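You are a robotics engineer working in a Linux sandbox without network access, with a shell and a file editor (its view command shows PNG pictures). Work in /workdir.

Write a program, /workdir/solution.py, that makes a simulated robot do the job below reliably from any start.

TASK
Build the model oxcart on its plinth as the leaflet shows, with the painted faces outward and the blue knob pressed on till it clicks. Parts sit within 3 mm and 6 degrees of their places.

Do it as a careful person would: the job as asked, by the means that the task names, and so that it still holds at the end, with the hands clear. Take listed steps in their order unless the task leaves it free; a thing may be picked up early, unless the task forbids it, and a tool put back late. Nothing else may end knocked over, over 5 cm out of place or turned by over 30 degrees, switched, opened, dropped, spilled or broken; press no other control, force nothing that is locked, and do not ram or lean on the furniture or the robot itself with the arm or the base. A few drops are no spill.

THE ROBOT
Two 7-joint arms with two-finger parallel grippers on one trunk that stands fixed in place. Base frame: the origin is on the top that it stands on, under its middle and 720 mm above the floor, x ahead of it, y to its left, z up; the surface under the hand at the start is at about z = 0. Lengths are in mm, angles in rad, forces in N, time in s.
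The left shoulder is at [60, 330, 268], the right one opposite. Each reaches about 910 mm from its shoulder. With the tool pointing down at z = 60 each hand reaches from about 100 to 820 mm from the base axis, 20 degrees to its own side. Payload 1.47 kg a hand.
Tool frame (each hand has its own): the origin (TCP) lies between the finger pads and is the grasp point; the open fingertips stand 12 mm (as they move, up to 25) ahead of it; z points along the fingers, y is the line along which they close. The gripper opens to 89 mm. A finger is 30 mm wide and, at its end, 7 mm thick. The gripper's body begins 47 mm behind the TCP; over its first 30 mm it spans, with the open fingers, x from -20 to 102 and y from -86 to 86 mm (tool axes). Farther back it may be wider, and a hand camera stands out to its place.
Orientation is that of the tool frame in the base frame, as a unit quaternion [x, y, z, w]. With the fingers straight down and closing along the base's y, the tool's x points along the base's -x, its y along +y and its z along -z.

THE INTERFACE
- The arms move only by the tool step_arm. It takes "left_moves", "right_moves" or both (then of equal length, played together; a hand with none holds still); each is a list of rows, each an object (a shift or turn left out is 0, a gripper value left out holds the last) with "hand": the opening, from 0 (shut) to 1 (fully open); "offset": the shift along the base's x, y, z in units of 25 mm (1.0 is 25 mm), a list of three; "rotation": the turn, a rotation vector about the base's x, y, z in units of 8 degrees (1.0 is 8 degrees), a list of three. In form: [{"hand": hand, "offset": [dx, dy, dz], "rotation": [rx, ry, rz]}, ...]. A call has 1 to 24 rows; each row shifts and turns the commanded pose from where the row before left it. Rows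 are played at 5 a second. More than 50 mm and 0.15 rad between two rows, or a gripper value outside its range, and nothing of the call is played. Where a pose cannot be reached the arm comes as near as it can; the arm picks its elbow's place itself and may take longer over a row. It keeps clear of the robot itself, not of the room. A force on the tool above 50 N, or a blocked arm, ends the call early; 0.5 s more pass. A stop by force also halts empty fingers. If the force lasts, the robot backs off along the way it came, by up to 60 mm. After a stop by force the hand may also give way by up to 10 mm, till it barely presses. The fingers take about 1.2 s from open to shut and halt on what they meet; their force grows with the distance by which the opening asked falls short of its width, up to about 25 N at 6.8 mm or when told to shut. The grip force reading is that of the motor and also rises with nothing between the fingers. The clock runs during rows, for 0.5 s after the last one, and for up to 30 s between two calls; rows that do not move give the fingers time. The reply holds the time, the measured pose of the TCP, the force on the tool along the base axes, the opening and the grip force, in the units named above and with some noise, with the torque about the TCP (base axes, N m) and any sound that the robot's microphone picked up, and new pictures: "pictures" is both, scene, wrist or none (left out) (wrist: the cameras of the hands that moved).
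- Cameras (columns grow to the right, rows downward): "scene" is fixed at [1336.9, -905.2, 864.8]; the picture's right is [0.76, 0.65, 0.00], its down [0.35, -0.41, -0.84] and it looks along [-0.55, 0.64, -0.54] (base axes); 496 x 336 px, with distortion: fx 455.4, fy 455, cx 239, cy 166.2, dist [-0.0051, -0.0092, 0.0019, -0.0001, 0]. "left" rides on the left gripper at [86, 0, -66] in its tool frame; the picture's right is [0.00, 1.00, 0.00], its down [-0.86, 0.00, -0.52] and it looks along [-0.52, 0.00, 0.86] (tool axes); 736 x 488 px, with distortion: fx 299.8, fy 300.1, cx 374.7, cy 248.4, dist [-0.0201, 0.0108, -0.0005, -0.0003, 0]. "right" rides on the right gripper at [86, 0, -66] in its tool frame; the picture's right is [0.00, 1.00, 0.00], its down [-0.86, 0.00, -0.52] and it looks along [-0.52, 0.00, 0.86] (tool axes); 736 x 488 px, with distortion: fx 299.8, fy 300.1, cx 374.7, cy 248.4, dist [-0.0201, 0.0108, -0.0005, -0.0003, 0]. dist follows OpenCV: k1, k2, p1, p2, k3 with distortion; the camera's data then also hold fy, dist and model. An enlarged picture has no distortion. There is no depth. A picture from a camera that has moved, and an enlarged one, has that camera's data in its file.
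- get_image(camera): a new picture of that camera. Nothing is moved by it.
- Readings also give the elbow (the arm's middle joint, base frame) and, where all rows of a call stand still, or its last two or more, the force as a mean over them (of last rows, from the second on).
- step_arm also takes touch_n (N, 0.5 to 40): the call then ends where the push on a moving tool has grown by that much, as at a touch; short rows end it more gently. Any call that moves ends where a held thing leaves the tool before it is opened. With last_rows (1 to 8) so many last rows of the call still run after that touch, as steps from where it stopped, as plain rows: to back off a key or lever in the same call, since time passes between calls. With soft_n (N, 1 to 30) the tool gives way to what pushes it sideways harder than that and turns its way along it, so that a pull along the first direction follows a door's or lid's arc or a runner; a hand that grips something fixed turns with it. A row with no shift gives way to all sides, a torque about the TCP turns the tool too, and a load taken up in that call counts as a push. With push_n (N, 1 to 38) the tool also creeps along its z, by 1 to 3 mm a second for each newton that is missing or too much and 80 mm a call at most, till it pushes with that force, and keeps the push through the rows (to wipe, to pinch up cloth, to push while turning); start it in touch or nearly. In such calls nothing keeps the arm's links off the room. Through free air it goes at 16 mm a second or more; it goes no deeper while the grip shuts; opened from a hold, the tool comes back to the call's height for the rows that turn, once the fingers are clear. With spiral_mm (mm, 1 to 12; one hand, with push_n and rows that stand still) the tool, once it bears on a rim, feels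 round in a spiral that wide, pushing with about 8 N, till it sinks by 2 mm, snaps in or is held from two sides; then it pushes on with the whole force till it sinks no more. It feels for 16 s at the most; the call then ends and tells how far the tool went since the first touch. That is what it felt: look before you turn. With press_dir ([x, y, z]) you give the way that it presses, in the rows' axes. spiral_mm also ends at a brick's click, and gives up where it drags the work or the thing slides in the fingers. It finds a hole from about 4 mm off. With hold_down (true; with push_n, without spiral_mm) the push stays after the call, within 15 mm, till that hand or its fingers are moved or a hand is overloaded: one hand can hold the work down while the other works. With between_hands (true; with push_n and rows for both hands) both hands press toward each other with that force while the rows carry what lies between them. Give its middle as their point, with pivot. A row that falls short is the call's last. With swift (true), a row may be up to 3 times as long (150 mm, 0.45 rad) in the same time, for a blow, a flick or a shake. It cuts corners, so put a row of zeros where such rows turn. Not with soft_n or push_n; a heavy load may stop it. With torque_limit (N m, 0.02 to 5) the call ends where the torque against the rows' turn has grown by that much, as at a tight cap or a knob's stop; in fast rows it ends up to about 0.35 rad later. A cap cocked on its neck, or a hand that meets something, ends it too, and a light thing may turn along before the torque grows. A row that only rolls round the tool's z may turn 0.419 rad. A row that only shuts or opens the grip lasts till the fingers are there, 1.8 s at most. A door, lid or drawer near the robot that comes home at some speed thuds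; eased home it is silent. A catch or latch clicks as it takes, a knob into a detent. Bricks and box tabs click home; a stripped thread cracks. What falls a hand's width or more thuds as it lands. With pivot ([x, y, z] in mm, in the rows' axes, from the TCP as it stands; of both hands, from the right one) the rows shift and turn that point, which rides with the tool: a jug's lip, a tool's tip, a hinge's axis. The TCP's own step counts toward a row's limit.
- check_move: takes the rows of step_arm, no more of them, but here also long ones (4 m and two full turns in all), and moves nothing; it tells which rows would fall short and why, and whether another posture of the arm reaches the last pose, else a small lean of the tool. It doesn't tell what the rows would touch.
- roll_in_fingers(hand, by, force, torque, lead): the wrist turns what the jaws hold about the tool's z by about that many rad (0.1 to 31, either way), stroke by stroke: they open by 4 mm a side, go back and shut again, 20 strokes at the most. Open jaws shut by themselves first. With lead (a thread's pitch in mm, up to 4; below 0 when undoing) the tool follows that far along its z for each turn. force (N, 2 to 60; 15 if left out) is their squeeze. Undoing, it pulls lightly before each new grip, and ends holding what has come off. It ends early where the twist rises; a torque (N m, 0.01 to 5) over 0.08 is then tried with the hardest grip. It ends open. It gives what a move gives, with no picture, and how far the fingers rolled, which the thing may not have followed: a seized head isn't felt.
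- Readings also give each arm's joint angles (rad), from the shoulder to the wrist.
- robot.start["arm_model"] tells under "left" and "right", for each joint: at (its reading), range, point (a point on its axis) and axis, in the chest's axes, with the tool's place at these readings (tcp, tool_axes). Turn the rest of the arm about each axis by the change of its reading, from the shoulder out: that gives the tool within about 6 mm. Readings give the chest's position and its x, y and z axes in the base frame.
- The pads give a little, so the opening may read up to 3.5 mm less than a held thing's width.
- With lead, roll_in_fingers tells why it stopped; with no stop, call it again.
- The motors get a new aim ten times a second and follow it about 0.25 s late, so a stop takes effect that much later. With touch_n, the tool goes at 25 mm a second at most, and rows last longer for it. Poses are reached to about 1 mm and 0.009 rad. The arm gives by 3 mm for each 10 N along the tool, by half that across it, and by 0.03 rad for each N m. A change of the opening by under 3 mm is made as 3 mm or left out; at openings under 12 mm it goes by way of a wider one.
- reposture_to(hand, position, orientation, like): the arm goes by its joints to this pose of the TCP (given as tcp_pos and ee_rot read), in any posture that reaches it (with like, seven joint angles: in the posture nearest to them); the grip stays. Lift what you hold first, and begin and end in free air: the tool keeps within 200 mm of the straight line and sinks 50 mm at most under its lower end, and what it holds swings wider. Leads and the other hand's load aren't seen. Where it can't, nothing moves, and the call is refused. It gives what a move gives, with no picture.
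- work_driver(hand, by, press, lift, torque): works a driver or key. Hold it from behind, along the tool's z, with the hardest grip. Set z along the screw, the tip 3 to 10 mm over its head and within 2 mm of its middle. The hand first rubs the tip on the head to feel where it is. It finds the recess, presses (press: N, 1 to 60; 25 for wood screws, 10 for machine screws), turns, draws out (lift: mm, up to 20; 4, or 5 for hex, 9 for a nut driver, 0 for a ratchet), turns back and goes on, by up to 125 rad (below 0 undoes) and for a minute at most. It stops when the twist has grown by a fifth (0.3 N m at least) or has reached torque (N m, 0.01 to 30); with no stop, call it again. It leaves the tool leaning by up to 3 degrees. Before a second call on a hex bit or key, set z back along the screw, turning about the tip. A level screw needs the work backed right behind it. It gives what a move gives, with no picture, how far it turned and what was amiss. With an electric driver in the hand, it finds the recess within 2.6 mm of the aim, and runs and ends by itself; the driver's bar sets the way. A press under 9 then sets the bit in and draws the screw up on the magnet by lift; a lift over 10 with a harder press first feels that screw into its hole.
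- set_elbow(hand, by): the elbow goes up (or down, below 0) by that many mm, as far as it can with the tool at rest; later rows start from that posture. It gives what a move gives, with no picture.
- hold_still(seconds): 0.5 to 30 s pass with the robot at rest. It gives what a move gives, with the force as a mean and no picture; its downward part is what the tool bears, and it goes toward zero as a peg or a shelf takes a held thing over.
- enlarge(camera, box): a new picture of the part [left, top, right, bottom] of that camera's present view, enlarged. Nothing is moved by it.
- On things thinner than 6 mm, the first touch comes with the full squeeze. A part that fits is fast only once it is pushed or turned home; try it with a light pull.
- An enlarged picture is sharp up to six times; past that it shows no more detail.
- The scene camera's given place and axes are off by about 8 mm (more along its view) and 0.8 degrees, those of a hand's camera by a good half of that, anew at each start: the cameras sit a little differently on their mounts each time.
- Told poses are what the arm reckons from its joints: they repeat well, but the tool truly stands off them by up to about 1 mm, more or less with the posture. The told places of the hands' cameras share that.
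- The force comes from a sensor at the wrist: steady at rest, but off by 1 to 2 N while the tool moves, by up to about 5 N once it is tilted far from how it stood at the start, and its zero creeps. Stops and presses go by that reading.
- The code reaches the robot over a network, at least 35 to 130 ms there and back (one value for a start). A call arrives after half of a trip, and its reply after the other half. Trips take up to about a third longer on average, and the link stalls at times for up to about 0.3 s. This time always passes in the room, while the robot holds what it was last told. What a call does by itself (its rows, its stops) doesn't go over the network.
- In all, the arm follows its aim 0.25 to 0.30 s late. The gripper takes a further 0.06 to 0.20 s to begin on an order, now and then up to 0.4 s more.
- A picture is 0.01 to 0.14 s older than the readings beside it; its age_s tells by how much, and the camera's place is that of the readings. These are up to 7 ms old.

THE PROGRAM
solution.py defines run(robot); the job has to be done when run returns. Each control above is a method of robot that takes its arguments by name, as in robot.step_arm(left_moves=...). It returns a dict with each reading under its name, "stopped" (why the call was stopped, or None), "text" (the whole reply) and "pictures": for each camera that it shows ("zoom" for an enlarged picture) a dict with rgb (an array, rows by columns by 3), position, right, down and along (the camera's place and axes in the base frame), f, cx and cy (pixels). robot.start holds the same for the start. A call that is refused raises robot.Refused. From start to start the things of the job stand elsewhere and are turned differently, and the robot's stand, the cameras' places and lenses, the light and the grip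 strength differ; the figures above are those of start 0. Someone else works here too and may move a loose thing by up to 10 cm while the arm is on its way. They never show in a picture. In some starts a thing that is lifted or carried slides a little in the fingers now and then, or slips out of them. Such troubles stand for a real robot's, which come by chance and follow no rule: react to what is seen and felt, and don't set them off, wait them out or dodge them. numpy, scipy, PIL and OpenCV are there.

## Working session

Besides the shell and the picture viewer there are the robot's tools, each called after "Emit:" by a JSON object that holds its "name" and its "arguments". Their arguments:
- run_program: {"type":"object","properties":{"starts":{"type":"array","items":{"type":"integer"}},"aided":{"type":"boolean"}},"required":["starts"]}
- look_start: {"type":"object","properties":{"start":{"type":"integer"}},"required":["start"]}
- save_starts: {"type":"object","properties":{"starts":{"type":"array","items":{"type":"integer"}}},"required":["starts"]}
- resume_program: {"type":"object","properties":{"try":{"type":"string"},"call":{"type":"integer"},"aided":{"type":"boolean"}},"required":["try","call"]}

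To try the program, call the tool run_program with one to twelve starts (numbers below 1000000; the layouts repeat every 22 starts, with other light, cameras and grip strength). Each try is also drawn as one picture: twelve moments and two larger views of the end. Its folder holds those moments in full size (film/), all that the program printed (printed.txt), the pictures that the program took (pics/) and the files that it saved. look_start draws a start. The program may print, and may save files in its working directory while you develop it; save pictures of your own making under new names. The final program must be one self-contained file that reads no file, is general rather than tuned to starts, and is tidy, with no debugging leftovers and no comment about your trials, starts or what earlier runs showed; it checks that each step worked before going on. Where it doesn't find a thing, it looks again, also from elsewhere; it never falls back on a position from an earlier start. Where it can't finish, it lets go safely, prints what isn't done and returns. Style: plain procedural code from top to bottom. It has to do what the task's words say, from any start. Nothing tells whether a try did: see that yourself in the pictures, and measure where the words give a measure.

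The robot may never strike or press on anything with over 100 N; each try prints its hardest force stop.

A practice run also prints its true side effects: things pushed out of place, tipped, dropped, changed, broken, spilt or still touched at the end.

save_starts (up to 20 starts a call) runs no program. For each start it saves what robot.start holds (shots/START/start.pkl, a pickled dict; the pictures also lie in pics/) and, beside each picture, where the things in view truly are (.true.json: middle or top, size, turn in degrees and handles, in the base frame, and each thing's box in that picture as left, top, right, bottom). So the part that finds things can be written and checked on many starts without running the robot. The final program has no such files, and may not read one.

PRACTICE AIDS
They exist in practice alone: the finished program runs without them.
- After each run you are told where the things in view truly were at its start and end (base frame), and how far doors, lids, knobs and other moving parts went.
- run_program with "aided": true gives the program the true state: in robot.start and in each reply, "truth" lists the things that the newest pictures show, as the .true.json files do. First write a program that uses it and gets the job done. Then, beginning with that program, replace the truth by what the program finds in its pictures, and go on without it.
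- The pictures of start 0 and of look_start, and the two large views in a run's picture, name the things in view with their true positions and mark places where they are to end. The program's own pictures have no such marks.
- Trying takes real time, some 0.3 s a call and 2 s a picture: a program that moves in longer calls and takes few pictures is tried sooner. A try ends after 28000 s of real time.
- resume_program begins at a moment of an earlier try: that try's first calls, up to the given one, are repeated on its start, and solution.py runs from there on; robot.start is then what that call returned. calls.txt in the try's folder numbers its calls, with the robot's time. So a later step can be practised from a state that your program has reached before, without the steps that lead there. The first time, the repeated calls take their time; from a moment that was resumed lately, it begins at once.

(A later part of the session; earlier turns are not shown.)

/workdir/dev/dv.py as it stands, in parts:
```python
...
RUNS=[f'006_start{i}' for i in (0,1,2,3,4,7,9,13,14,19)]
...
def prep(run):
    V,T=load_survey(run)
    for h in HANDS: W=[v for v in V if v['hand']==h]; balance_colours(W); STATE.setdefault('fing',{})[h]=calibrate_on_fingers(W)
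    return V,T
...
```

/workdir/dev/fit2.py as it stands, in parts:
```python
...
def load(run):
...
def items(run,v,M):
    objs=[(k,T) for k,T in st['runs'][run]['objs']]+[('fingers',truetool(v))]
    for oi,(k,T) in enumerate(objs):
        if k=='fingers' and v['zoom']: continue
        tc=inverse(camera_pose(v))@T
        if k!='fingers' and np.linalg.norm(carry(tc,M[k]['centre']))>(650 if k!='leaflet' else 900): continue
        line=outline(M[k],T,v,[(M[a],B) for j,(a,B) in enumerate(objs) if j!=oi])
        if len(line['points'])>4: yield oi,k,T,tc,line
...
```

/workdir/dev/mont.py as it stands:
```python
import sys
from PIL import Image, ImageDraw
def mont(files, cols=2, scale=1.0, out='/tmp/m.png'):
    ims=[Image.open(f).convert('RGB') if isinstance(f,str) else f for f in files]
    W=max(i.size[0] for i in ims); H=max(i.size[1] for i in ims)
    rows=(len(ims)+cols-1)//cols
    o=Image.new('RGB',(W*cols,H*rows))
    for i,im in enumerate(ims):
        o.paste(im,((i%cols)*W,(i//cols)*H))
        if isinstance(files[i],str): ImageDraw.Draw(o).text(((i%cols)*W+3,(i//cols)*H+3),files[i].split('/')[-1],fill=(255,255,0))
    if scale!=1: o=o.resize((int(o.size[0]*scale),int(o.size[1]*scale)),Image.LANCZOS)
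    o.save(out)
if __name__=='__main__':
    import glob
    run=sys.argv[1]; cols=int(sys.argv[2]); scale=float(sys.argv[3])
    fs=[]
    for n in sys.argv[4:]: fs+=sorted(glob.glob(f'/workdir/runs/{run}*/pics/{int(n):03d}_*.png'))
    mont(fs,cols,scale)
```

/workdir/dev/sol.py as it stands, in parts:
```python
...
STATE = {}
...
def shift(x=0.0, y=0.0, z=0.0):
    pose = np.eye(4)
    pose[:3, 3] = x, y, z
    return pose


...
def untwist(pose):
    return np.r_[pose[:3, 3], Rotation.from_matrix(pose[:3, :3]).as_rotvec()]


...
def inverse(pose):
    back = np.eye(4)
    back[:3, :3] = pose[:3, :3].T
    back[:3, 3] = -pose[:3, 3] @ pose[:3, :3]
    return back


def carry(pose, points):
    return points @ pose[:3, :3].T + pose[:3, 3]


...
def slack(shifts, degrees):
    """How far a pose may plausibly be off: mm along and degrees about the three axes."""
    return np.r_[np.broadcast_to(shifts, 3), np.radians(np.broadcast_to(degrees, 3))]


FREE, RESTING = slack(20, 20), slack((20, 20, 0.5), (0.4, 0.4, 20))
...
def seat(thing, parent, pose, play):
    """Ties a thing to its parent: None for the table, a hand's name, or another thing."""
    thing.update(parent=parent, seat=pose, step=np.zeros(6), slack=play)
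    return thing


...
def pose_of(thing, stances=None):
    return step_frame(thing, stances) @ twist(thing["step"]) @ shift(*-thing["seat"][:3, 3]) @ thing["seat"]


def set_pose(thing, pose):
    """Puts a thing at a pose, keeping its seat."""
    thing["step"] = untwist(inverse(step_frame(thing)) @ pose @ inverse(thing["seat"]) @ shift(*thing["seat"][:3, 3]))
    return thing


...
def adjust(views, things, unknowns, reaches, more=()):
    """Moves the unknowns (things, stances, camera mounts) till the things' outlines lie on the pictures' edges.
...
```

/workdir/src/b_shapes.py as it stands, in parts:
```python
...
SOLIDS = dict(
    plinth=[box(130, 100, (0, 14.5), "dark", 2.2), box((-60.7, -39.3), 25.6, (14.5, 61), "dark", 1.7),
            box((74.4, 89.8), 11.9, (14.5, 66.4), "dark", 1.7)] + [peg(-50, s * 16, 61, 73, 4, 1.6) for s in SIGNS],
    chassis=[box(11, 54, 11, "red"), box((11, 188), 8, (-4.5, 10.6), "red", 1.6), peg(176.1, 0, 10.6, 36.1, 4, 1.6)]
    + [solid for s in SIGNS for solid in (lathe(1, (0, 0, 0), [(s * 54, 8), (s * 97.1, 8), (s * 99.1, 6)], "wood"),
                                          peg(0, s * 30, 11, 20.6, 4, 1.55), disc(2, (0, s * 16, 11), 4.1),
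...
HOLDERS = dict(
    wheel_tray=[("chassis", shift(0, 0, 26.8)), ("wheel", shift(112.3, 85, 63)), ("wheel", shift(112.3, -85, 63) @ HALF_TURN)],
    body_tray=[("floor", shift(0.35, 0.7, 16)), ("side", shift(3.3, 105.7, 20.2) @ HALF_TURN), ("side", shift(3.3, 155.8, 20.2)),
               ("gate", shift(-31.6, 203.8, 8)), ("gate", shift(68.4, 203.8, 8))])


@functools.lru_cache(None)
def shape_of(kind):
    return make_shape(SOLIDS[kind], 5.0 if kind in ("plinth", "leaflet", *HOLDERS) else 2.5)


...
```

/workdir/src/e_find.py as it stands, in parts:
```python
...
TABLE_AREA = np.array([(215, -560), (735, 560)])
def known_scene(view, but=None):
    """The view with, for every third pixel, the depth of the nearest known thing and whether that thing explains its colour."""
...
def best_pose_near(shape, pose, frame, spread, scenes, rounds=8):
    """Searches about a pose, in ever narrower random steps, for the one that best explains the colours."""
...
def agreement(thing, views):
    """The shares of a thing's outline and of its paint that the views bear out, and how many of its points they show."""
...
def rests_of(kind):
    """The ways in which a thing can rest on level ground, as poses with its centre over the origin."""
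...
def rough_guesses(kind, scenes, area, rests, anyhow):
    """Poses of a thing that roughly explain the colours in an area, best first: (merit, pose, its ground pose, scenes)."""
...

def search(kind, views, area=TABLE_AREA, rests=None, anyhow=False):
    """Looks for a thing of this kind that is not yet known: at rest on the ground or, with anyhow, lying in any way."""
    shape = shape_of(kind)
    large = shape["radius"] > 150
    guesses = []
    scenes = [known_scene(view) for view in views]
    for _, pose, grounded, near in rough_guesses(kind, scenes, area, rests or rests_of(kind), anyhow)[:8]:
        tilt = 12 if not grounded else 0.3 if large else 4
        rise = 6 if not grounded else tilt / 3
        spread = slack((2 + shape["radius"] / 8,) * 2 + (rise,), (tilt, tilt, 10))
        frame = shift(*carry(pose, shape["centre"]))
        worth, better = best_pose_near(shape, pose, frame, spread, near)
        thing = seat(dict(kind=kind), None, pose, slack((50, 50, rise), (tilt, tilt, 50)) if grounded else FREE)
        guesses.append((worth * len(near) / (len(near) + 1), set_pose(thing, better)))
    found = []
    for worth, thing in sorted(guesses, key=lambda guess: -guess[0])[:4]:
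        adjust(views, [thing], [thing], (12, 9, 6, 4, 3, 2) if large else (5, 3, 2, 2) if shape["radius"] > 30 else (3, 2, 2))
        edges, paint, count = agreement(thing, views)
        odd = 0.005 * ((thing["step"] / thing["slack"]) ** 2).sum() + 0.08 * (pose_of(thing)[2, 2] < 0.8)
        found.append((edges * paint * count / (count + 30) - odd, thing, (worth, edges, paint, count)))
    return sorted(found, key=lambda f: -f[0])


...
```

```bash
cd /workdir; cat dev/dv.py dev/t11.py dev/xlib.py dev/build.py
```

```text
"""dev helpers on top of the built solution"""
import os,sys,glob,pickle,time
os.system('python /workdir/dev/build.py')
from sol import *
from PIL import Image
from mont import mont
np.set_printoptions(precision=2, suppress=True, linewidth=180)
def posem(p,R): T=shift(*p); T[:3,:3]=R; return T
def load_survey(run):
    L=pickle.load(open(f'/workdir/runs/{run}/log.pkl','rb')); V=[]; truth={}
    STATE.update(things=[],gains={},dice=np.random.default_rng(0),mounts={h:dict(step=np.zeros(6),slack=MOUNT_SLACK) for h in HANDS})
    for i,l in enumerate(L):
        for t in l['truth'] or []: truth[t['name'],tuple(t['centre'])]=t
        if i==0: continue
        st={h:dict(told=posem(*l[h]),width=w,step=np.zeros(6),slack=STANCE_SLACK) for h,w in zip(HANDS,l['widths'])}
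        for c,p in l['pics'].items(): V.append(make_view(c,p,st))
    STATE['stances']=st
    return V,list(truth.values())
def draw(v,things,label=''):
    im=np.clip(v['rgb'],0,255).astype(np.uint8)
    for t in things:
        line=seen_outline(t,v)
        if line is None: continue
        for p in project(v,inverse(camera_pose(v))@pose_of(t,v['stances']),line['points']): cv2.circle(im,tuple((p*16).round().astype(int)),10,(0,255,255),-1,cv2.LINE_AA,4)
    cv2.putText(im,str(label),(3,15),0,0.5,(255,255,0)); return Image.fromarray(im)
RUNS=[f'006_start{i}' for i in (0,1,2,3,4,7,9,13,14,19)]
KIND={'dark plinth':('plinth',-90),'red chassis':('chassis',-90),'painted wheel':('wheel',0),'brass linchpin':('pin',0),'cart floor':('floor',-90),'painted cart side':('side',-90),'painted end gate':('gate',0),'little coffee sack':('sack',0),'yellow tie bar':('bar',-90),'green yoke':('yoke',-90),'blue knob':('knob',0)}
def truth_things(T):
    out=[]
    for t in T:
        k,dy=KIND[t['name']] if t['name'] in KIND else ('knob',0)
        if t['tilt']>3 and k!='wheel': continue
        P=turn(Z,t['yaw']+dy); P=shift(*t['centre'])@P@shift(*-shape_of(k)['centre'])
        out.append(seat(dict(kind=k),None,P,slack((2,2,1),(1,1,1.5))))
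    return out
def prep(run):
    V,T=load_survey(run)
    for h in HANDS: W=[v for v in V if v['hand']==h]; balance_colours(W); STATE.setdefault('fing',{})[h]=calibrate_on_fingers(W)
    return V,T
def paintmap(v):
    cols=np.array([[0,0,0],[0,0,0],[255,0,0],[0,0,255],[255,255,0],[0,255,0],[255,200,150],[255,0,255],[40,40,40],[255,255,255],[90,0,40],[130,130,130],[130,80,20],[0,90,90]],np.float32)
    return Image.fromarray((paint_chances().T@cols)[tint_bins(v)].astype(np.uint8))
from dv import *
import sys
VERB=len(sys.argv)>1 and len(sys.argv[1])>1
for run in RUNS if len(sys.argv)<2 else RUNS[int(sys.argv[1])::2] if len(sys.argv[1])==1 else sys.argv[1:]:
    V,T=prep(run); t0=time.time(); print(run,end='')
    def find(k):
        t1=time.time(); f=search(k,V,rests=[shift(0,0,16)@rests_of(k)[0]] if k in('floor','chassis') else None); t=f[0][1]; STATE['things'].append(t); c=centre_of(t)
        tr=[x for x in T if KIND.get(x['name'],('knob',))[0]==k]; e=min([np.linalg.norm(c-x['centre']) for x in tr]+[999])
        if VERB or e>3.5 and e<900 or f[0][0]<.25: print('  %-15s'%k,c.round(),'err %.1f'%e,'up %.2f'%pose_of(t)[2,2],np.array(f[0][2]),'next',np.array(f[-1][2][:3]),'%.1fs'%(time.time()-t1))
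        return t
    find('plinth'); add_tray('wheel_tray',find('chassis'),V); add_tray('body_tray',find('floor'),V)
    th=list(STATE['things'])
    adjust(V,th,th+stances_in(V)+list(STATE['mounts'].values()),(8,6,4,3,2),STATE['fing'].values())
    for t in th:
        tr=[x for x in T if KIND.get(x['name'],('knob',))[0]==t['kind']]; e=min([np.linalg.norm(centre_of(t)-x['centre']) for x in tr]+[999]); a=agreement(t,V)
        if VERB or 2.2<e<900 or a[0]<.55: print('   =',t['kind'],'%.1f'%e,np.array(a),t['step']*[1,1,1,57,57,57])
    find('leaflet')
    for k in ('yoke','bar','bar','sack','sack','knob','pin','pin'): find(k)
    print('  %.0fs'%(time.time()-t0)); pickle.dump(STATE['things'],open(f'/tmp/{run}.pkl','wb'))
    mont([draw(V[i],STATE['things'],run) for i in (0,3,5,6,8,11)],3,0.8)
import numpy as np, pickle, time
from scipy.spatial.transform import Rotation as Rot
np.set_printoptions(precision=2, suppress=True, linewidth=160)
S = {}
def rz(d): return Rot.from_euler('z', d, degrees=True).as_matrix()
def ry(d): return Rot.from_euler('y', d, degrees=True).as_matrix()
def rx(d): return Rot.from_euler('x', d, degrees=True).as_matrix()
DOWN = np.diag([-1., 1, -1])
def down(yaw=0, pitch=0, roll=0):
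    return rz(yaw) @ ry(pitch) @ rx(roll) @ DOWN
def init(robot):
    S['robot'] = robot; S['log'] = []; upd(robot.start)
def upd(r):
    for k, v in r.items():
        if k not in ('pictures',): S[k] = v
    if r.get('pictures'):
        S['log'].append(dict(pics={c: {k: v for k, v in p.items()} for c, p in r['pictures'].items()},
            **{h: pose(h) for h in ('left', 'right')}, widths=(S['left_width'], S['right_width']), truth=r.get('truth')))
    return r
def pose(h):
    return np.array(S[h + '_tcp_pos'], float), Rot.from_quat(S[h + '_ee_rot']).as_matrix()
def rows_to(h, p, R, step=45, astep=0.14, n=None):
    p0, R0 = pose(h)
    d = np.array(p, float) - p0; w = Rot.from_matrix(R @ R0.T).as_rotvec()
    n = n or max(1, int(np.ceil(max(np.linalg.norm(d) / step, np.linalg.norm(w) / astep))))
    return [dict(offset=list(d / n / 25), rotation=list(np.degrees(w) / n / 8)) for _ in range(n)]
def play(h, rows, **kw):
    for i in range(0, len(rows), 24):
        k = dict(kw)
        if i + 24 < len(rows): k.pop('pictures', None)
        r = upd(S['robot'].step_arm(**{h + '_moves': rows[i:i + 24]}, **k))
        if r['stopped']: print('STOP', r['stopped']); break
    return r
def move(h, p, R, step=45, settle=1, **kw):
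    r = play(h, rows_to(h, p, R, step) + [dict(offset=[0,0,0])] * settle, **kw)
    p1, R1 = pose(h)
    print(h, 'at', p1, 'err', p1 - p, np.degrees(Rot.from_matrix(R1 @ R.T).as_rotvec()), 'q', np.array(S[h + '_joint angles']))
    return r
CAM = np.array([86., 0, -66]); AL = np.array([-0.516, 0, 0.857])
def view(h, target, dist, yaw=0, pitch=0, roll=0, **kw):
    R = down(yaw, pitch, roll)
    ray = np.array([-0.25, 0, 0.968])
    p = np.array(target, float) - R @ (CAM + dist * ray)
    return move(h, p, R, pictures='wrist', **kw)
def zoom(h, target, k=3):
    pic = [l['pics'][h] for l in S['log'] if h in l['pics']][-1]
    d = np.array(target, float) - pic['position']
    u = pic['cx'] + pic['f'] * d @ pic['right'] / (d @ pic['along']); v = pic['cy'] + pic['f'] * d @ pic['down'] / (d @ pic['along'])
    H, W = pic['rgb'].shape[:2]; w, hh = W / k, H / k
    l = int(np.clip(u - w / 2, 0, W - w)); t = int(np.clip(v - hh / 2, 0, H - hh))
    r = upd(S['robot'].enlarge(camera=h, box=[l, t, int(l + w), int(t + hh)]))
    S['log'][-1]['cam'] = h
    return r
def save():
    pickle.dump(S['log'], open('log.pkl', 'wb'))
def fk(h, q):
    m = S['arm_model'][h]; R = np.eye(3); t = np.zeros(3); ax = []; pts = []
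    for a, p, d in zip(np.array(m['axis']), np.array(m['point']), np.array(q) - m['at']):
        a = a / np.linalg.norm(a)
        ax.append(R @ a); pts.append(R @ p + t)
        Q = Rot.from_rotvec(a * d).as_matrix()
        t = t + R @ (p - Q @ p); R = R @ Q
    c = np.array(S['chest position'])
    return R @ m['tcp'] + t + c, R @ np.array(m['tool_axes']).T, np.array(ax), np.array(pts) + c
def ik(h, p, R, q3=0.0):
    m = S['arm_model'][h]; sg = m['axis'][0][2]
    w = np.array(p) - R[:, 2] * 250 - np.array(m['point'][0])
    q = np.array([sg * np.arctan2(w[1], w[0]), 0.3, q3, 1.4, 0, 1.1, 0])
    F = fk(h, q); q[6] = F[2][6] @ F[1][:, 2] * np.arctan2(R[:, 0] @ F[1][:, 1], R[:, 0] @ F[1][:, 0])
    use = [0, 1, 3, 4, 5, 6]
    for _ in range(80):
        P, Q, ax, pts = fk(h, q)
        e = np.r_[(p - P) / 300, Rot.from_matrix(R @ Q.T).as_rotvec()]
        if np.linalg.norm(e) < 1e-4: break
        J = np.c_[np.cross(ax, P - pts) / 300, ax].T[:, use]
        d = np.linalg.solve(J.T @ J + 1e-3 * np.eye(6), J.T @ e)
        q[use] += d / max(1, np.abs(d).max() / 0.3)
    q[6] = (q[6] + np.pi) % (2 * np.pi) - np.pi
    rg = np.array(m['range'])
    ok = np.linalg.norm(e) < 1e-3 and (q > rg[:, 0] + .05).all() and (q < rg[:, 1] - .05).all()
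    return q, ok
def repo(h, p, R, q3=0.0):
    q, ok = ik(h, np.array(p, float), R, q3)
    if not ok: print('no ik', h, p, q); return None
    t0 = S['clock']
    try:
        r = upd(S['robot'].reposture_to(hand=h, position=list(map(float, p)), orientation=list(Rot.from_matrix(R).as_quat()), like=list(q)))
    except S['robot'].Refused as e:
        print('REFUSED', e); return None
    p1, R1 = pose(h)
    print(h, 'repo', p1, 'err', p1 - p, np.degrees(Rot.from_matrix(R1 @ R.T).as_rotvec()), 'dq', np.array(S[h + '_joint angles']) - q, 'q', q, 'dt %.1f' % (S['clock'] - t0), r['stopped'])
    return r
def snap(h):
    return upd(S['robot'].get_image(camera=h))
def rview(h, target, dist, yaw=0, pitch=0, roll=0):
    R = down(yaw, pitch, roll)
    ray = np.array([-0.40, 0, 0.916])
    p = np.array(target, float) - R @ (CAM + dist * ray)
    if repo(h, p, R) is None: return False
    snap(h); return True
def grip(h, w):
    return upd(S['robot'].step_arm(**{h + '_moves': [dict(hand=float(np.clip(w / 88.8, 0, 1)))]}))
import glob,sys
src=''.join(open(f).read() for f in sorted(glob.glob('/workdir/src/[a-z]_*.py')))
open('/workdir/dev/sol.py','w').write(src)
```

View /workdir/start0/pics/000_scene.png

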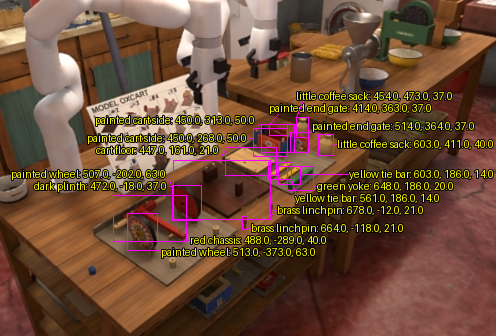

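```bash
cd /workdir; ls runs runs/006_start0 runs/006_start0/* | head -60; cat dev/e4.py dev/e5.py dev/mont.py dev/lm.py dev/truth.py
```

```text
runs/006_start0/calls.txt
runs/006_start0/film.png
runs/006_start0/log.pkl
runs/006_start0/printed.txt
runs/006_start0/solution.py

runs:
002_start8
003_start0
004_start0
005_start9
006_start0
006_start1
006_start13
006_start14
006_start19
006_start2
006_start3
006_start4
006_start7
006_start9
007_start0
008_start0
009_start0

runs/006_start0:
calls.txt
film
film.png
log.pkl
pics
printed.txt
solution.py

runs/006_start0/film:
00_0s.png
01_6s.png
02_12s.png
03_18s.png
04_25s.png
05_31s.png
06_37s.png
07_42s.png
08_47s.png
09_54s.png
10_61s.png
11_61s.png

runs/006_start0/pics:
000_left.json
000_left.png
000_right.json
000_right.png
000_scene.json
000_scene.png
005_right.json
005_right.png
008_right.json
008_right.png
012_right.json
def run(robot):
    init(robot)
    repo('left', [380, 480, 330], down(90))
    for h, s in (('right', -1), ('left', 1)):
        for x, y, yaw, pitch, roll in [(470, 40, 40, 10, 0), (480, 250, 90, -10, 0), (500, 380, 35, 20, 0), (450, 380, 170, 0, 0), (500, 250, 270, -15, 0), (470, 60, 215, 5, 0)]:
            R = down(s * yaw, pitch, s * roll)
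            p = np.array([x, s * y, 0.]) - R @ (CAM + 370 * np.array([-0.33, 0, 0.944]))
            if repo(h, p, R) is not None:
                upd(robot.hold_still(seconds=0.6)); snap(h)
        repo(h, [380, s * 480, 330], down(s * 90))
    save()
def tr(r, name):
    for t in r.get('truth') or []:
        if name in t['name']: return t
def show(tag, r):
    t = tr(r, 'floor')
    print(tag, (r['stopped'] or '')[:70], 'L', np.array(S['left_tcp_pos']), np.array(S['left_ft_force']), 'R', np.array(S['right_tcp_pos']), np.array(S['right_ft_force']), t and (t['centre'], t['yaw'], t['tilt']))
def both(dl, dr, n=1, still=1, **kw):
    z = [dict(offset=[0, 0, 0])] * still
    return upd(S['robot'].step_arm(left_moves=[dict(offset=list(np.array(dl) / 25 / n))] * n + z, right_moves=[dict(offset=list(np.array(dr) / 25 / n))] * n + z, **kw))
def run(robot):
    init(robot)
    f = tr(robot.start, 'floor'); c = np.array(f['centre'], float); yaw = (f['yaw']) % 180 - 90
    print(c, yaw)
    ex = rz(yaw)[:, 0]
    repo('right', [380, -300, 330], down(-90))
    repo('left', c + [0, 0, 70], down(yaw + 180))
    grip('left', 0)
    move('left', c + [0, 0, 37], down(yaw + 180))
    r = play('left', [dict(offset=[0, 0, -1.5 / 25])] * 14, touch_n=3, pictures='both'); show('touch', r)
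    r = upd(robot.hold_still(seconds=0.5)); show('hold', r)
    r = play('left', [dict(offset=[0, 0, -2.5 / 25])] + [dict(offset=[0, 0, 0])] * 2); show('press', r)
    for _ in range(2):
        r = play('left', [dict(offset=list(ex * 4 / 25))] * 3 + [dict(offset=[0, 0, 0])] * 2, pictures='both'); show('drag', r)
    r = play('left', [dict(offset=[0, 0, 1.5])] * 2, pictures='both'); show('up', r)
    grip('right', 0)
    f = tr(r, 'floor'); c = np.array(f['centre'], float); yaw = (f['yaw']) % 180 - 90; ex = rz(yaw)[:, 0]
    tip = np.array([0, 0, 24.3])
    Rl, Rr = rz(yaw) @ ry(3) @ down(90), rz(yaw) @ ry(-3) @ down(-90)
    pl = c + ex * 85.5 + [0, 0, 0] - Rl @ tip; pr = c - ex * 85 + [0, 0, -1] - Rr @ tip
    repo('left', pl + [0, 0, 90], Rl)
    repo('right', [400, -50, 300], down(-90))
    repo('right', pr + [0, 0, 120], Rr)
    move('left', pl + [0, 0, 20], Rl, step=20); move('right', pr + [0, 0, 20], Rr, step=20)
    move('left', pl, Rl, step=5); move('right', pr, Rr, step=5)
    r = both([0, 0, 0], [0, 0, 0], pictures='both'); show('down', r)
    try:
        r = both([0, 0, 0], [0, 0, 0], still=8, between_hands=True, push_n=12, pictures='both'); show('squeeze', r)
        r = both([0, 0, 0], [0, 0, 0], still=3); show('after', r)
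        r = both([0, 0, 100], [0, 0, 100], n=8, between_hands=True, push_n=12, pictures='both'); show('lift', r)
        r = both([0, -150, 0], [0, -150, 0], n=8, pictures='both'); show('carry', r)
        r = both([0, 150, 0], [0, 150, 0], n=8, between_hands=True, push_n=12, pictures='both'); show('carry', r)
        r = both([0, 0, -90], [0, 0, -90], n=8, pictures='both'); show('lower', r)
        r = both([0, 0, -15], [0, 0, -15], n=10, touch_n=4, pictures='both'); show('lower', r)
    except robot.Refused as e:
        print('REF', e)
    r = both(ex * 6, -ex * 6); r = both([0, 0, 80], [0, 0, 80], n=4, pictures='both'); show('end', r)
    save()
import sys
from PIL import Image, ImageDraw
def mont(files, cols=2, scale=1.0, out='/tmp/m.png'):
    ims=[Image.open(f).convert('RGB') if isinstance(f,str) else f for f in files]
    W=max(i.size[0] for i in ims); H=max(i.size[1] for i in ims)
    rows=(len(ims)+cols-1)//cols
    o=Image.new('RGB',(W*cols,H*rows))
    for i,im in enumerate(ims):
        o.paste(im,((i%cols)*W,(i//cols)*H))
        if isinstance(files[i],str): ImageDraw.Draw(o).text(((i%cols)*W+3,(i//cols)*H+3),files[i].split('/')[-1],fill=(255,255,0))
    if scale!=1: o=o.resize((int(o.size[0]*scale),int(o.size[1]*scale)),Image.LANCZOS)
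    o.save(out)
if __name__=='__main__':
    import glob
    run=sys.argv[1]; cols=int(sys.argv[2]); scale=float(sys.argv[3])
    fs=[]
    for n in sys.argv[4:]: fs+=sorted(glob.glob(f'/workdir/runs/{run}*/pics/{int(n):03d}_*.png'))
    mont(fs,cols,scale)
import pickle,sys,glob
from PIL import Image, ImageDraw
from mont import mont
L=pickle.load(open(glob.glob(f'/workdir/runs/{sys.argv[1]}*/log.pkl')[0],'rb'))
ims=[]
for n in sys.argv[4:]:
    im=Image.fromarray(list(L[int(n)]['pics'].values())[0]['rgb']); ImageDraw.Draw(im).text((3,3),n,fill=(255,255,0)); ims.append(im)
mont(ims,int(sys.argv[2]),float(sys.argv[3]))
import json,glob,pickle,numpy as np
def truth(i):
    T={}
    for f in glob.glob(f'/workdir/shots/{i}/pics/*.true.json'):
        for t in json.load(open(f))['things']:
            T[(t['name'],tuple(t['centre']))]=t
    return [T[k] for k in sorted(T)]
if __name__=='__main__':
  for i in range(20):
    s=pickle.load(open(f'/workdir/shots/{i}/start.pkl','rb'))
    print('==',i,s['left_tcp_pos'],s['right_tcp_pos'],s['chest position'],[round(s['pictures'][c]['f']) for c in ('scene','left','right')], s['pictures']['scene']['position'])
    line=''
    for t in truth(i):
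        c=t['centre']
        line+=f"{t['name'].split()[-1]}({c[0]:.0f},{c[1]:.0f},{c[2]:.0f},y{t['yaw']:.0f}"+(f",T{t['tilt']}" if t['tilt'] not in (0,) and 'wheel' not in t['name'] else '')+") "
    print(line)
```

```bash
cd /workdir/dev; export OMP_NUM_THREADS=1; python lm.py 006_start7 3 0.75 1 2 3 4 5 6 7 8 9 10 11 12; cp /tmp/m.png /tmp/a.png; python lm.py 004_start0 2 1 20 21 22 23; cp /tmp/m.png /tmp/b.png
```

```text
(no output)
```

View /tmp/a.png

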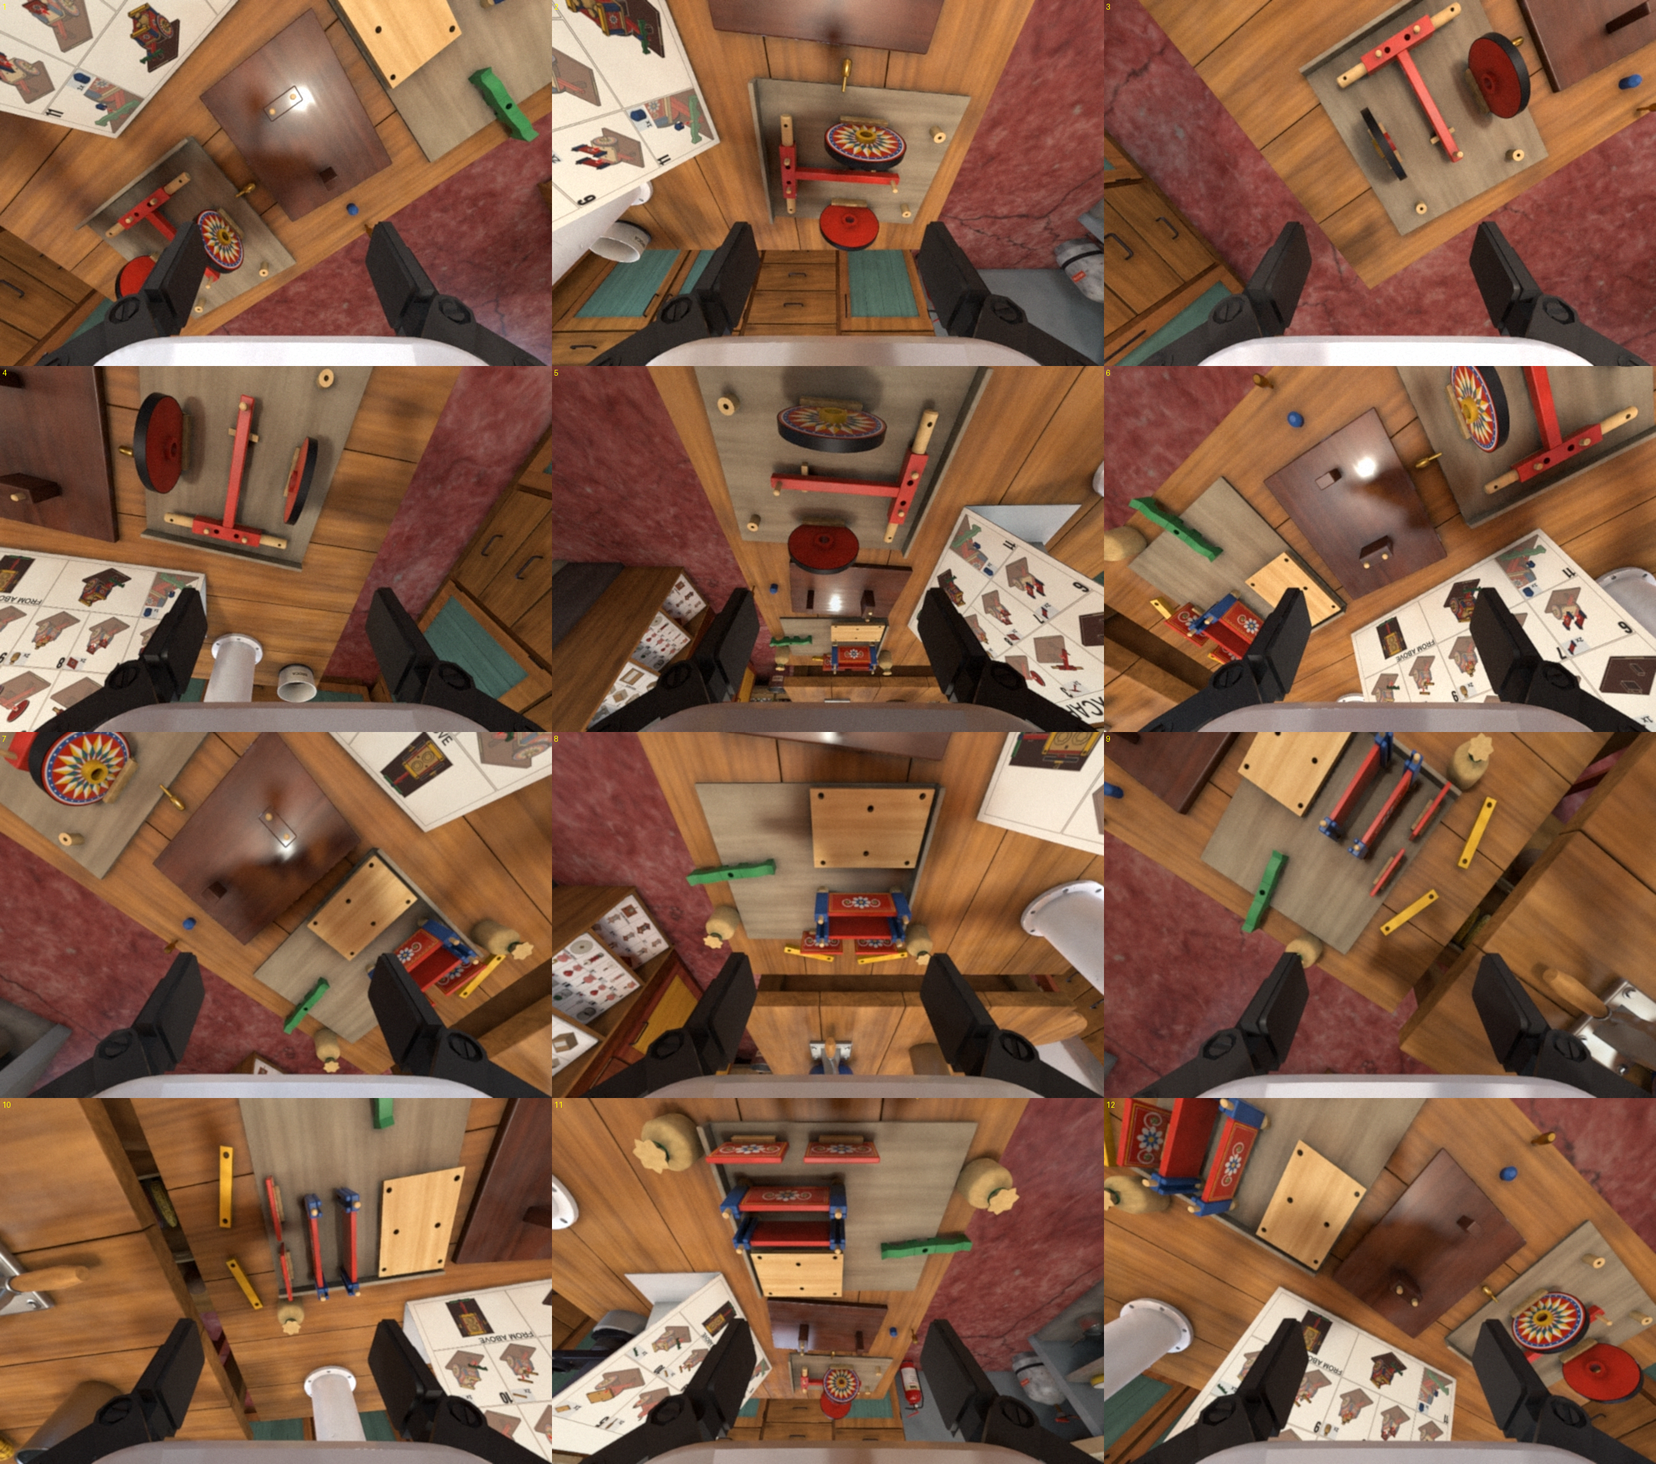

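View /tmp/b.png

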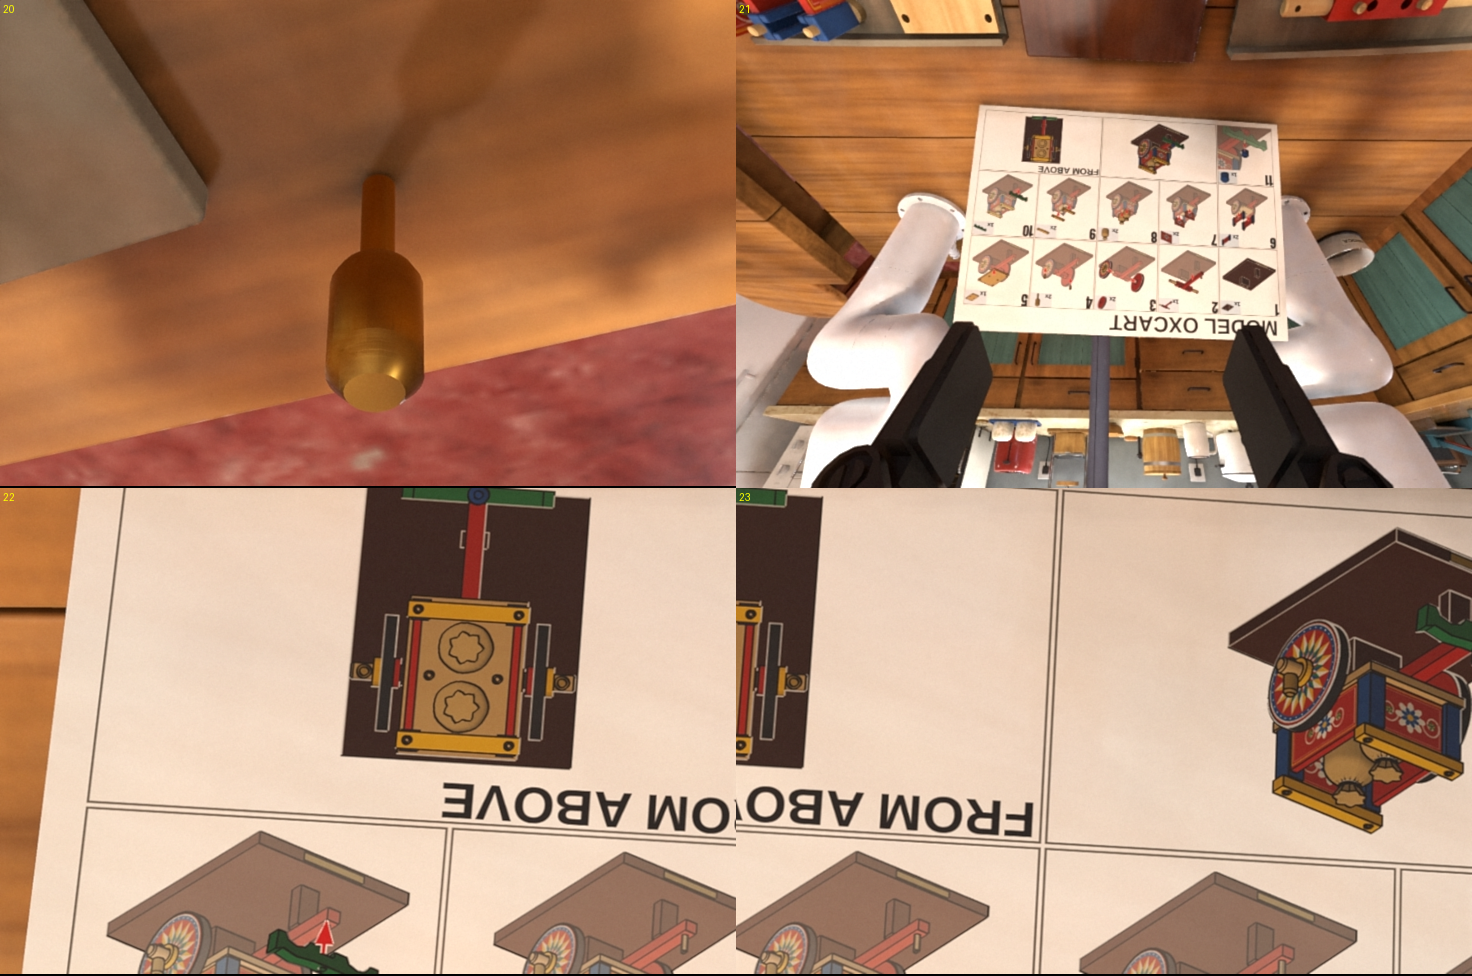

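```bash
cd /workdir; export OMP_NUM_THREADS=1; df -h . | tail -1; ls runs/006_start0/pics | wc -l; cat runs/006_start0/pics/005_right.json | tr -d ' \n' | head -c 700; echo; head -8 runs/006_start0/calls.txt | cut -c1-250; python - <<'E'
import pickle,numpy as np,cv2
np.set_printoptions(precision=2,suppress=True,linewidth=150)
s=pickle.load(open('shots/0/start.pkl','rb'))
m=s['arm_model']['right']
for k in m: print(k,np.array(m[k]) if k!='note' else m[k])
print([k for k in s], s['right_elbow'], s['right_tcp_pos'])
# sack spots from the leaflet's top view
px=np.array([[419,609],[518,615],[407,741],[511,746]],np.float32); mm=np.array([[62,44.5],[62,-44.5],[-62,44.5],[-62,-44.5]],np.float32)
H=cv2.getPerspectiveTransform(px,mm)
print(cv2.perspectiveTransform(np.array([[[466,647],[461.5,707],[429,675],[497,679],[362,671],[566,683]]],np.float32),H))
E
```

```text
/dev/vda        252G  2.5G   79G   3% /
30
{"position":[424.7,-0.9,365.5],"right":[0.6445,0.7646,-0.0002],"down":[0.7141,-0.6017,0.3577],"along":[0.2735,-0.2308,-0.9338],"f":299.8,"cx":374.7,"cy":248.4,"fy":300.1,"dist":[-0.0201,0.0108,-0.0005,-0.0003,0],"model":"radial","age_s":0.02}
1 2.8 s reposture_to
2 4.5 s reposture_to
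3 5.7 s hold_still
4 5.8 s get_image
5 7.7 s reposture_to
6 8.9 s hold_still
7 9.0 s get_image
8 11.8 s reposture_to
at [ 0.5   0.05  0.13  1.65 -0.01  1.44 -2.51]
range [[-3.05  3.05]
 [-2.02  2.06]
 [-3.05  3.05]
 [-0.05  3.16]
 [-3.05  3.05]
 [-1.66  3.11]
 [-3.05  3.05]]
point [[  60.  -330.     0. ]
 [  60.  -330.     0. ]
 [  73.7 -322.6  292.6]
 [ 116.1 -291.7  289.9]
 [ 399.3  -86.4  320.9]
 [ 399.3  -86.4  320.9]
 [ 460.8  -41.7  224. ]]
axis [[ 0.    0.    1.  ]
 [-0.48  0.88  0.  ]
 [ 0.05  0.03  1.  ]
 [-0.59  0.81  0.01]
 [ 0.8   0.58 -0.13]
 [-0.59  0.81  0.  ]
 [ 0.    0.   -1.  ]]
slides [False False False False False False False]
tcp [460.8 -41.6  74.2]
tool_axes [[-1. -0. -0.]
 [-0.  1.  0.]
 [ 0.  0. -1.]]
['stopped', 'text', 'clock', 'left_tcp_pos', 'left_ee_rot', 'left_ft_force', 'left_torque', 'left_width', 'left_gripper_force', 'left_joint angles', 'left_elbow', 'right_tcp_pos', 'right_ee_rot', 'right_ft_force', 'right_torque', 'right_width', 'right_gripper_force', 'right_joint angles', 'right_elbow', 'chest position', 'chest axes', 'pictures', 'arm_model'] [116.2, -292.1, 557.9] [460.8, -41.6, 342.2]
[[[ 27.81   0.19]
  [-28.78   0.34]
  [ -0.69  30.65]
  [ -0.97 -29.  ]
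  [ -0.36  88.69]
  [ -1.21 -90.31]]]
```

```bash
cd /workdir; export OMP_NUM_THREADS=1; python - <<'E'
import pickle,numpy as np,cv2
L=pickle.load(open('runs/004_start0/log.pkl','rb'))
im=list(L[22]['pics'].values())[0]['rgb']
# plinth corners: use leaflet frame
px=np.array([[419,121],[518,127],[407,253],[511,258]],np.float32); mm=np.array([[-44.5,-62],[44.5,-62],[-44.5,62],[44.5,62]],np.float32)
k=5
H=cv2.getPerspectiveTransform(px,mm*k+[550,450]) if 0 else cv2.getPerspectiveTransform(px,(mm*k+[550,450]).astype(np.float32))
o=cv2.warpPerspective(im,H,(1100,900),flags=cv2.INTER_CUBIC)
def c(x,y,r): cv2.circle(o,(int((550+x*k)*16),int((450+y*k)*16)),int(r*k*16),(0,255,255),1,cv2.LINE_AA,4)
for s in (1,-1):
    c(0,s*27.3,24); c(s*87,0,6.4); c(s*30,0,4)
    for t in (1,-1): c(s*44.5,t*62,3.6)
cv2.imwrite('/tmp/a.png',o[...,::-1])
E
```

```text
(no output)
```

View /tmp/a.png

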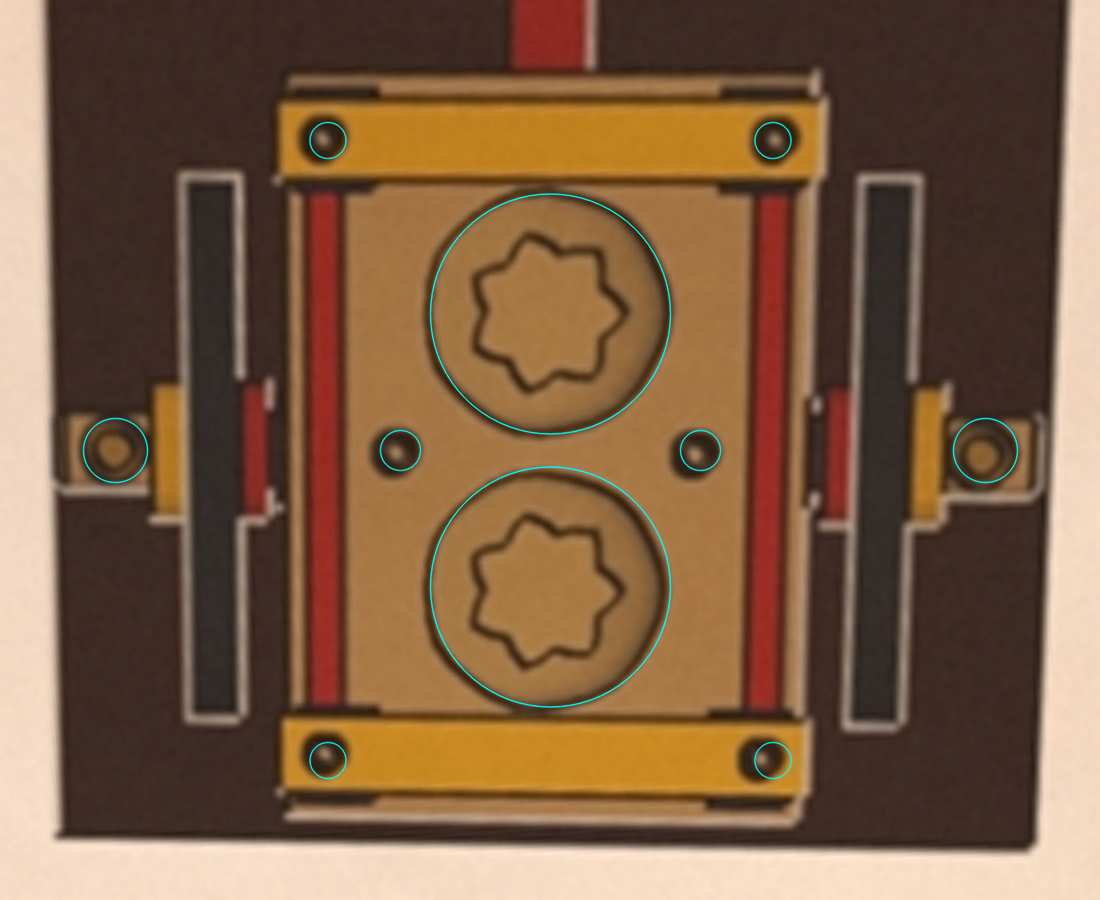

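```bash
cd /workdir; export OMP_NUM_THREADS=1; python - <<'E'
import re
p='src/b_shapes.py'; s=open(p).read()
s=s.replace('''               ("gate", shift(-31.6, 203.8, 8)), ("gate", shift(68.4, 203.8, 8))])
''','''               ("gate", shift(-31.6, 203.8, 8)), ("gate", shift(68.4, 203.8, 8))])
SOLIDS.update({"full_" + tray: SOLIDS[tray] + [dict(solid, corners=carry(place, solid["corners"])) for kind, place in parts for solid in SOLIDS[kind]]
               for tray, parts in HOLDERS.items()})
''')
s=s.replace('''5.0 if kind in ("plinth", "leaflet", *HOLDERS) else 2.5)''','''5.0 if kind.endswith(("plinth", "leaflet", "tray")) else 2.5)''')
open(p,'w').write(s)
p='src/e_find.py'; s=open(p).read()
i=s.index('def search(')
s=s[:i]+'''def likeness(thing, views):
    """From 0 to 1: how well the views bear out that a thing is where it is thought to be."""
    edges, paint, count = agreement(thing, views)
    return edges * paint * count / (count + 30)


def search(kind, views, area=TABLE_AREA, anyhow=False):
    """Candidates for a thing that is not yet known, at rest on the ground or lying anyhow: (score, thing), best first."""
    shape = shape_of(kind)
    large = shape["radius"] > 150
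    guesses = []
    scenes = [known_scene(view) for view in views]
    for _, pose, grounded, near in rough_guesses(kind, scenes, area, rests_of(kind), anyhow)[:8]:
        tilt = 12 if not grounded else 0.3 if large else 4
        rise = 6 if not grounded else tilt / 3
        spread = slack((2 + shape["radius"] / 8,) * 2 + (rise,), (tilt, tilt, 10))
        worth, better = best_pose_near(shape, pose, shift(*carry(pose, shape["centre"])), spread, near)
        thing = seat(dict(kind=kind), None, pose, slack((50, 50, rise), (tilt, tilt, 50)) if grounded else FREE)
        guesses.append((worth * len(near) / (len(near) + 1), set_pose(thing, better)))
    found = []
    for _, thing in sorted(guesses, key=lambda guess: -guess[0])[:2 if large else 4]:
        adjust(views, [thing], [thing], (12, 9, 6, 4, 3, 2) if large else (5, 3, 2, 2) if shape["radius"] > 30 else (3, 2, 2))
        odd = 0.005 * ((thing["step"] / thing["slack"]) ** 2).sum() + 0.08 * (pose_of(thing)[2, 2] < 0.8)
        found.append((likeness(thing, views) - odd, thing))
    return sorted(found, key=lambda pair: -pair[0])
'''
open(p,'w').write(s)
E
cat > dev/t11.py <<'E'
from dv import *
import sys
for run in RUNS if len(sys.argv)<2 else RUNS[int(sys.argv[1])::2] if len(sys.argv[1])==1 else sys.argv[1:]:
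    V,T=prep(run); t0=time.time(); print(run,end=' ')
    print('ontool',np.std([untwist(inverse(V[0]['on_tool'])@v['on_tool']) for v in V[:6]],0)*[1,1,1,57,57,57],end=' ')
    for k in ('full_wheel_tray','full_body_tray','plinth','leaflet'):
        f=search(k,V); t=f[0][1]; STATE['things'].append(t); P=pose_of(t)
        print('%.2f/%.2f'%(f[0][0],f[1][0]),np.r_[P[:2,3],np.degrees(np.arctan2(P[1,0],P[0,0]))].round(),end=' ')
    print('%.0fs'%(time.time()-t0))
E
cd dev; python build.py; (python t11.py 0 > /tmp/o0 & sleep 2; python t11.py 1 > /tmp/o1; wait); cat /tmp/o0 /tmp/o1
```

```text
006_start0 ontool [0.63 0.3  0.32 0.05 0.03 0.03] 0.52/0.43 [ 397. -291.    2.] 0.16/0.10 [ 443. -376.    2.] 0.36/0.36 [474. -18. 178.] 0.36/0.36 [274. -58.  -4.] 19s
006_start2 ontool [0.71 0.56 0.51 0.1  0.09 0.1 ] 0.51/0.32 [ 389. -347.   -3.] 0.07/0.06 [ 425. -435.   -3.] 0.36/0.36 [482. -70. 180.] 0.39/0.31 [288. -35.  -8.] 19s
006_start4 ontool [0.46 0.58 0.2  0.06 0.03 0.03] 0.49/0.39 [ 394. -269.   -1.] 0.54/0.53 [435. 179.  -0.] 0.37/0.37 [ 490.  -16. -180.] 0.40/0.39 [258. -10.  -9.] 20s
006_start9 ontool [0.5  0.7  0.32 0.06 0.05 0.03] 0.62/0.41 [ 396. -346.    0.] 0.50/0.50 [419. 124.  -2.] 0.40/0.40 [ 469.  -89. -180.] 0.37/0.36 [266. -56.  -1.] 19s
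006_start14 ontool [0.54 0.77 0.47 0.06 0.04 0.05] 0.64/0.64 [ 404. -338.    1.] 0.15/0.12 [ 446. -424.    1.] 0.36/0.36 [480. -61. 175.] 0.44/0.43 [304. -54.  -2.] 18s
006_start1 ontool [0.69 0.39 0.34 0.04 0.05 0.05] 0.56/0.35 [ 388. -344.   -4.] 0.59/0.59 [437. 129.   0.] 0.36/0.35 [ 491.  -77. -178.] 0.42/0.41 [272. -31.   2.] 19s
006_start3 ontool [0.75 0.76 0.54 0.07 0.05 0.06] 0.50/0.29 [ 372. -331.    1.] 0.15/0.15 [ 418. -415.    0.] 0.45/0.45 [513. -64. 179.] 0.40/0.38 [280. -29.   2.] 18s
006_start7 ontool [0.6  0.71 0.33 0.12 0.07 0.06] 0.54/0.34 [ 399. -296.   -5.] 0.64/0.64 [436. 180.  -0.] 0.36/0.36 [475. -11. 174.] 0.35/0.29 [276. -53.  -3.] 19s
006_start13 ontool [0.72 0.54 0.32 0.06 0.06 0.04] 0.51/0.32 [ 386. -301.   -5.] 0.64/0.63 [443. 178.  -1.] 0.51/0.51 [ 469.  -16. -179.] 0.36/0.35 [279. -39.  -4.] 19s
006_start19 ontool [0.65 0.9  0.37 0.07 0.06 0.05] 0.72/0.48 [ 389. -308.    2.] 0.10/0.06 [ 434. -393.    2.] 0.48/0.48 [ 476.  -11. -176.] 0.41/0.36 [295.  13.  -6.] 19s
```

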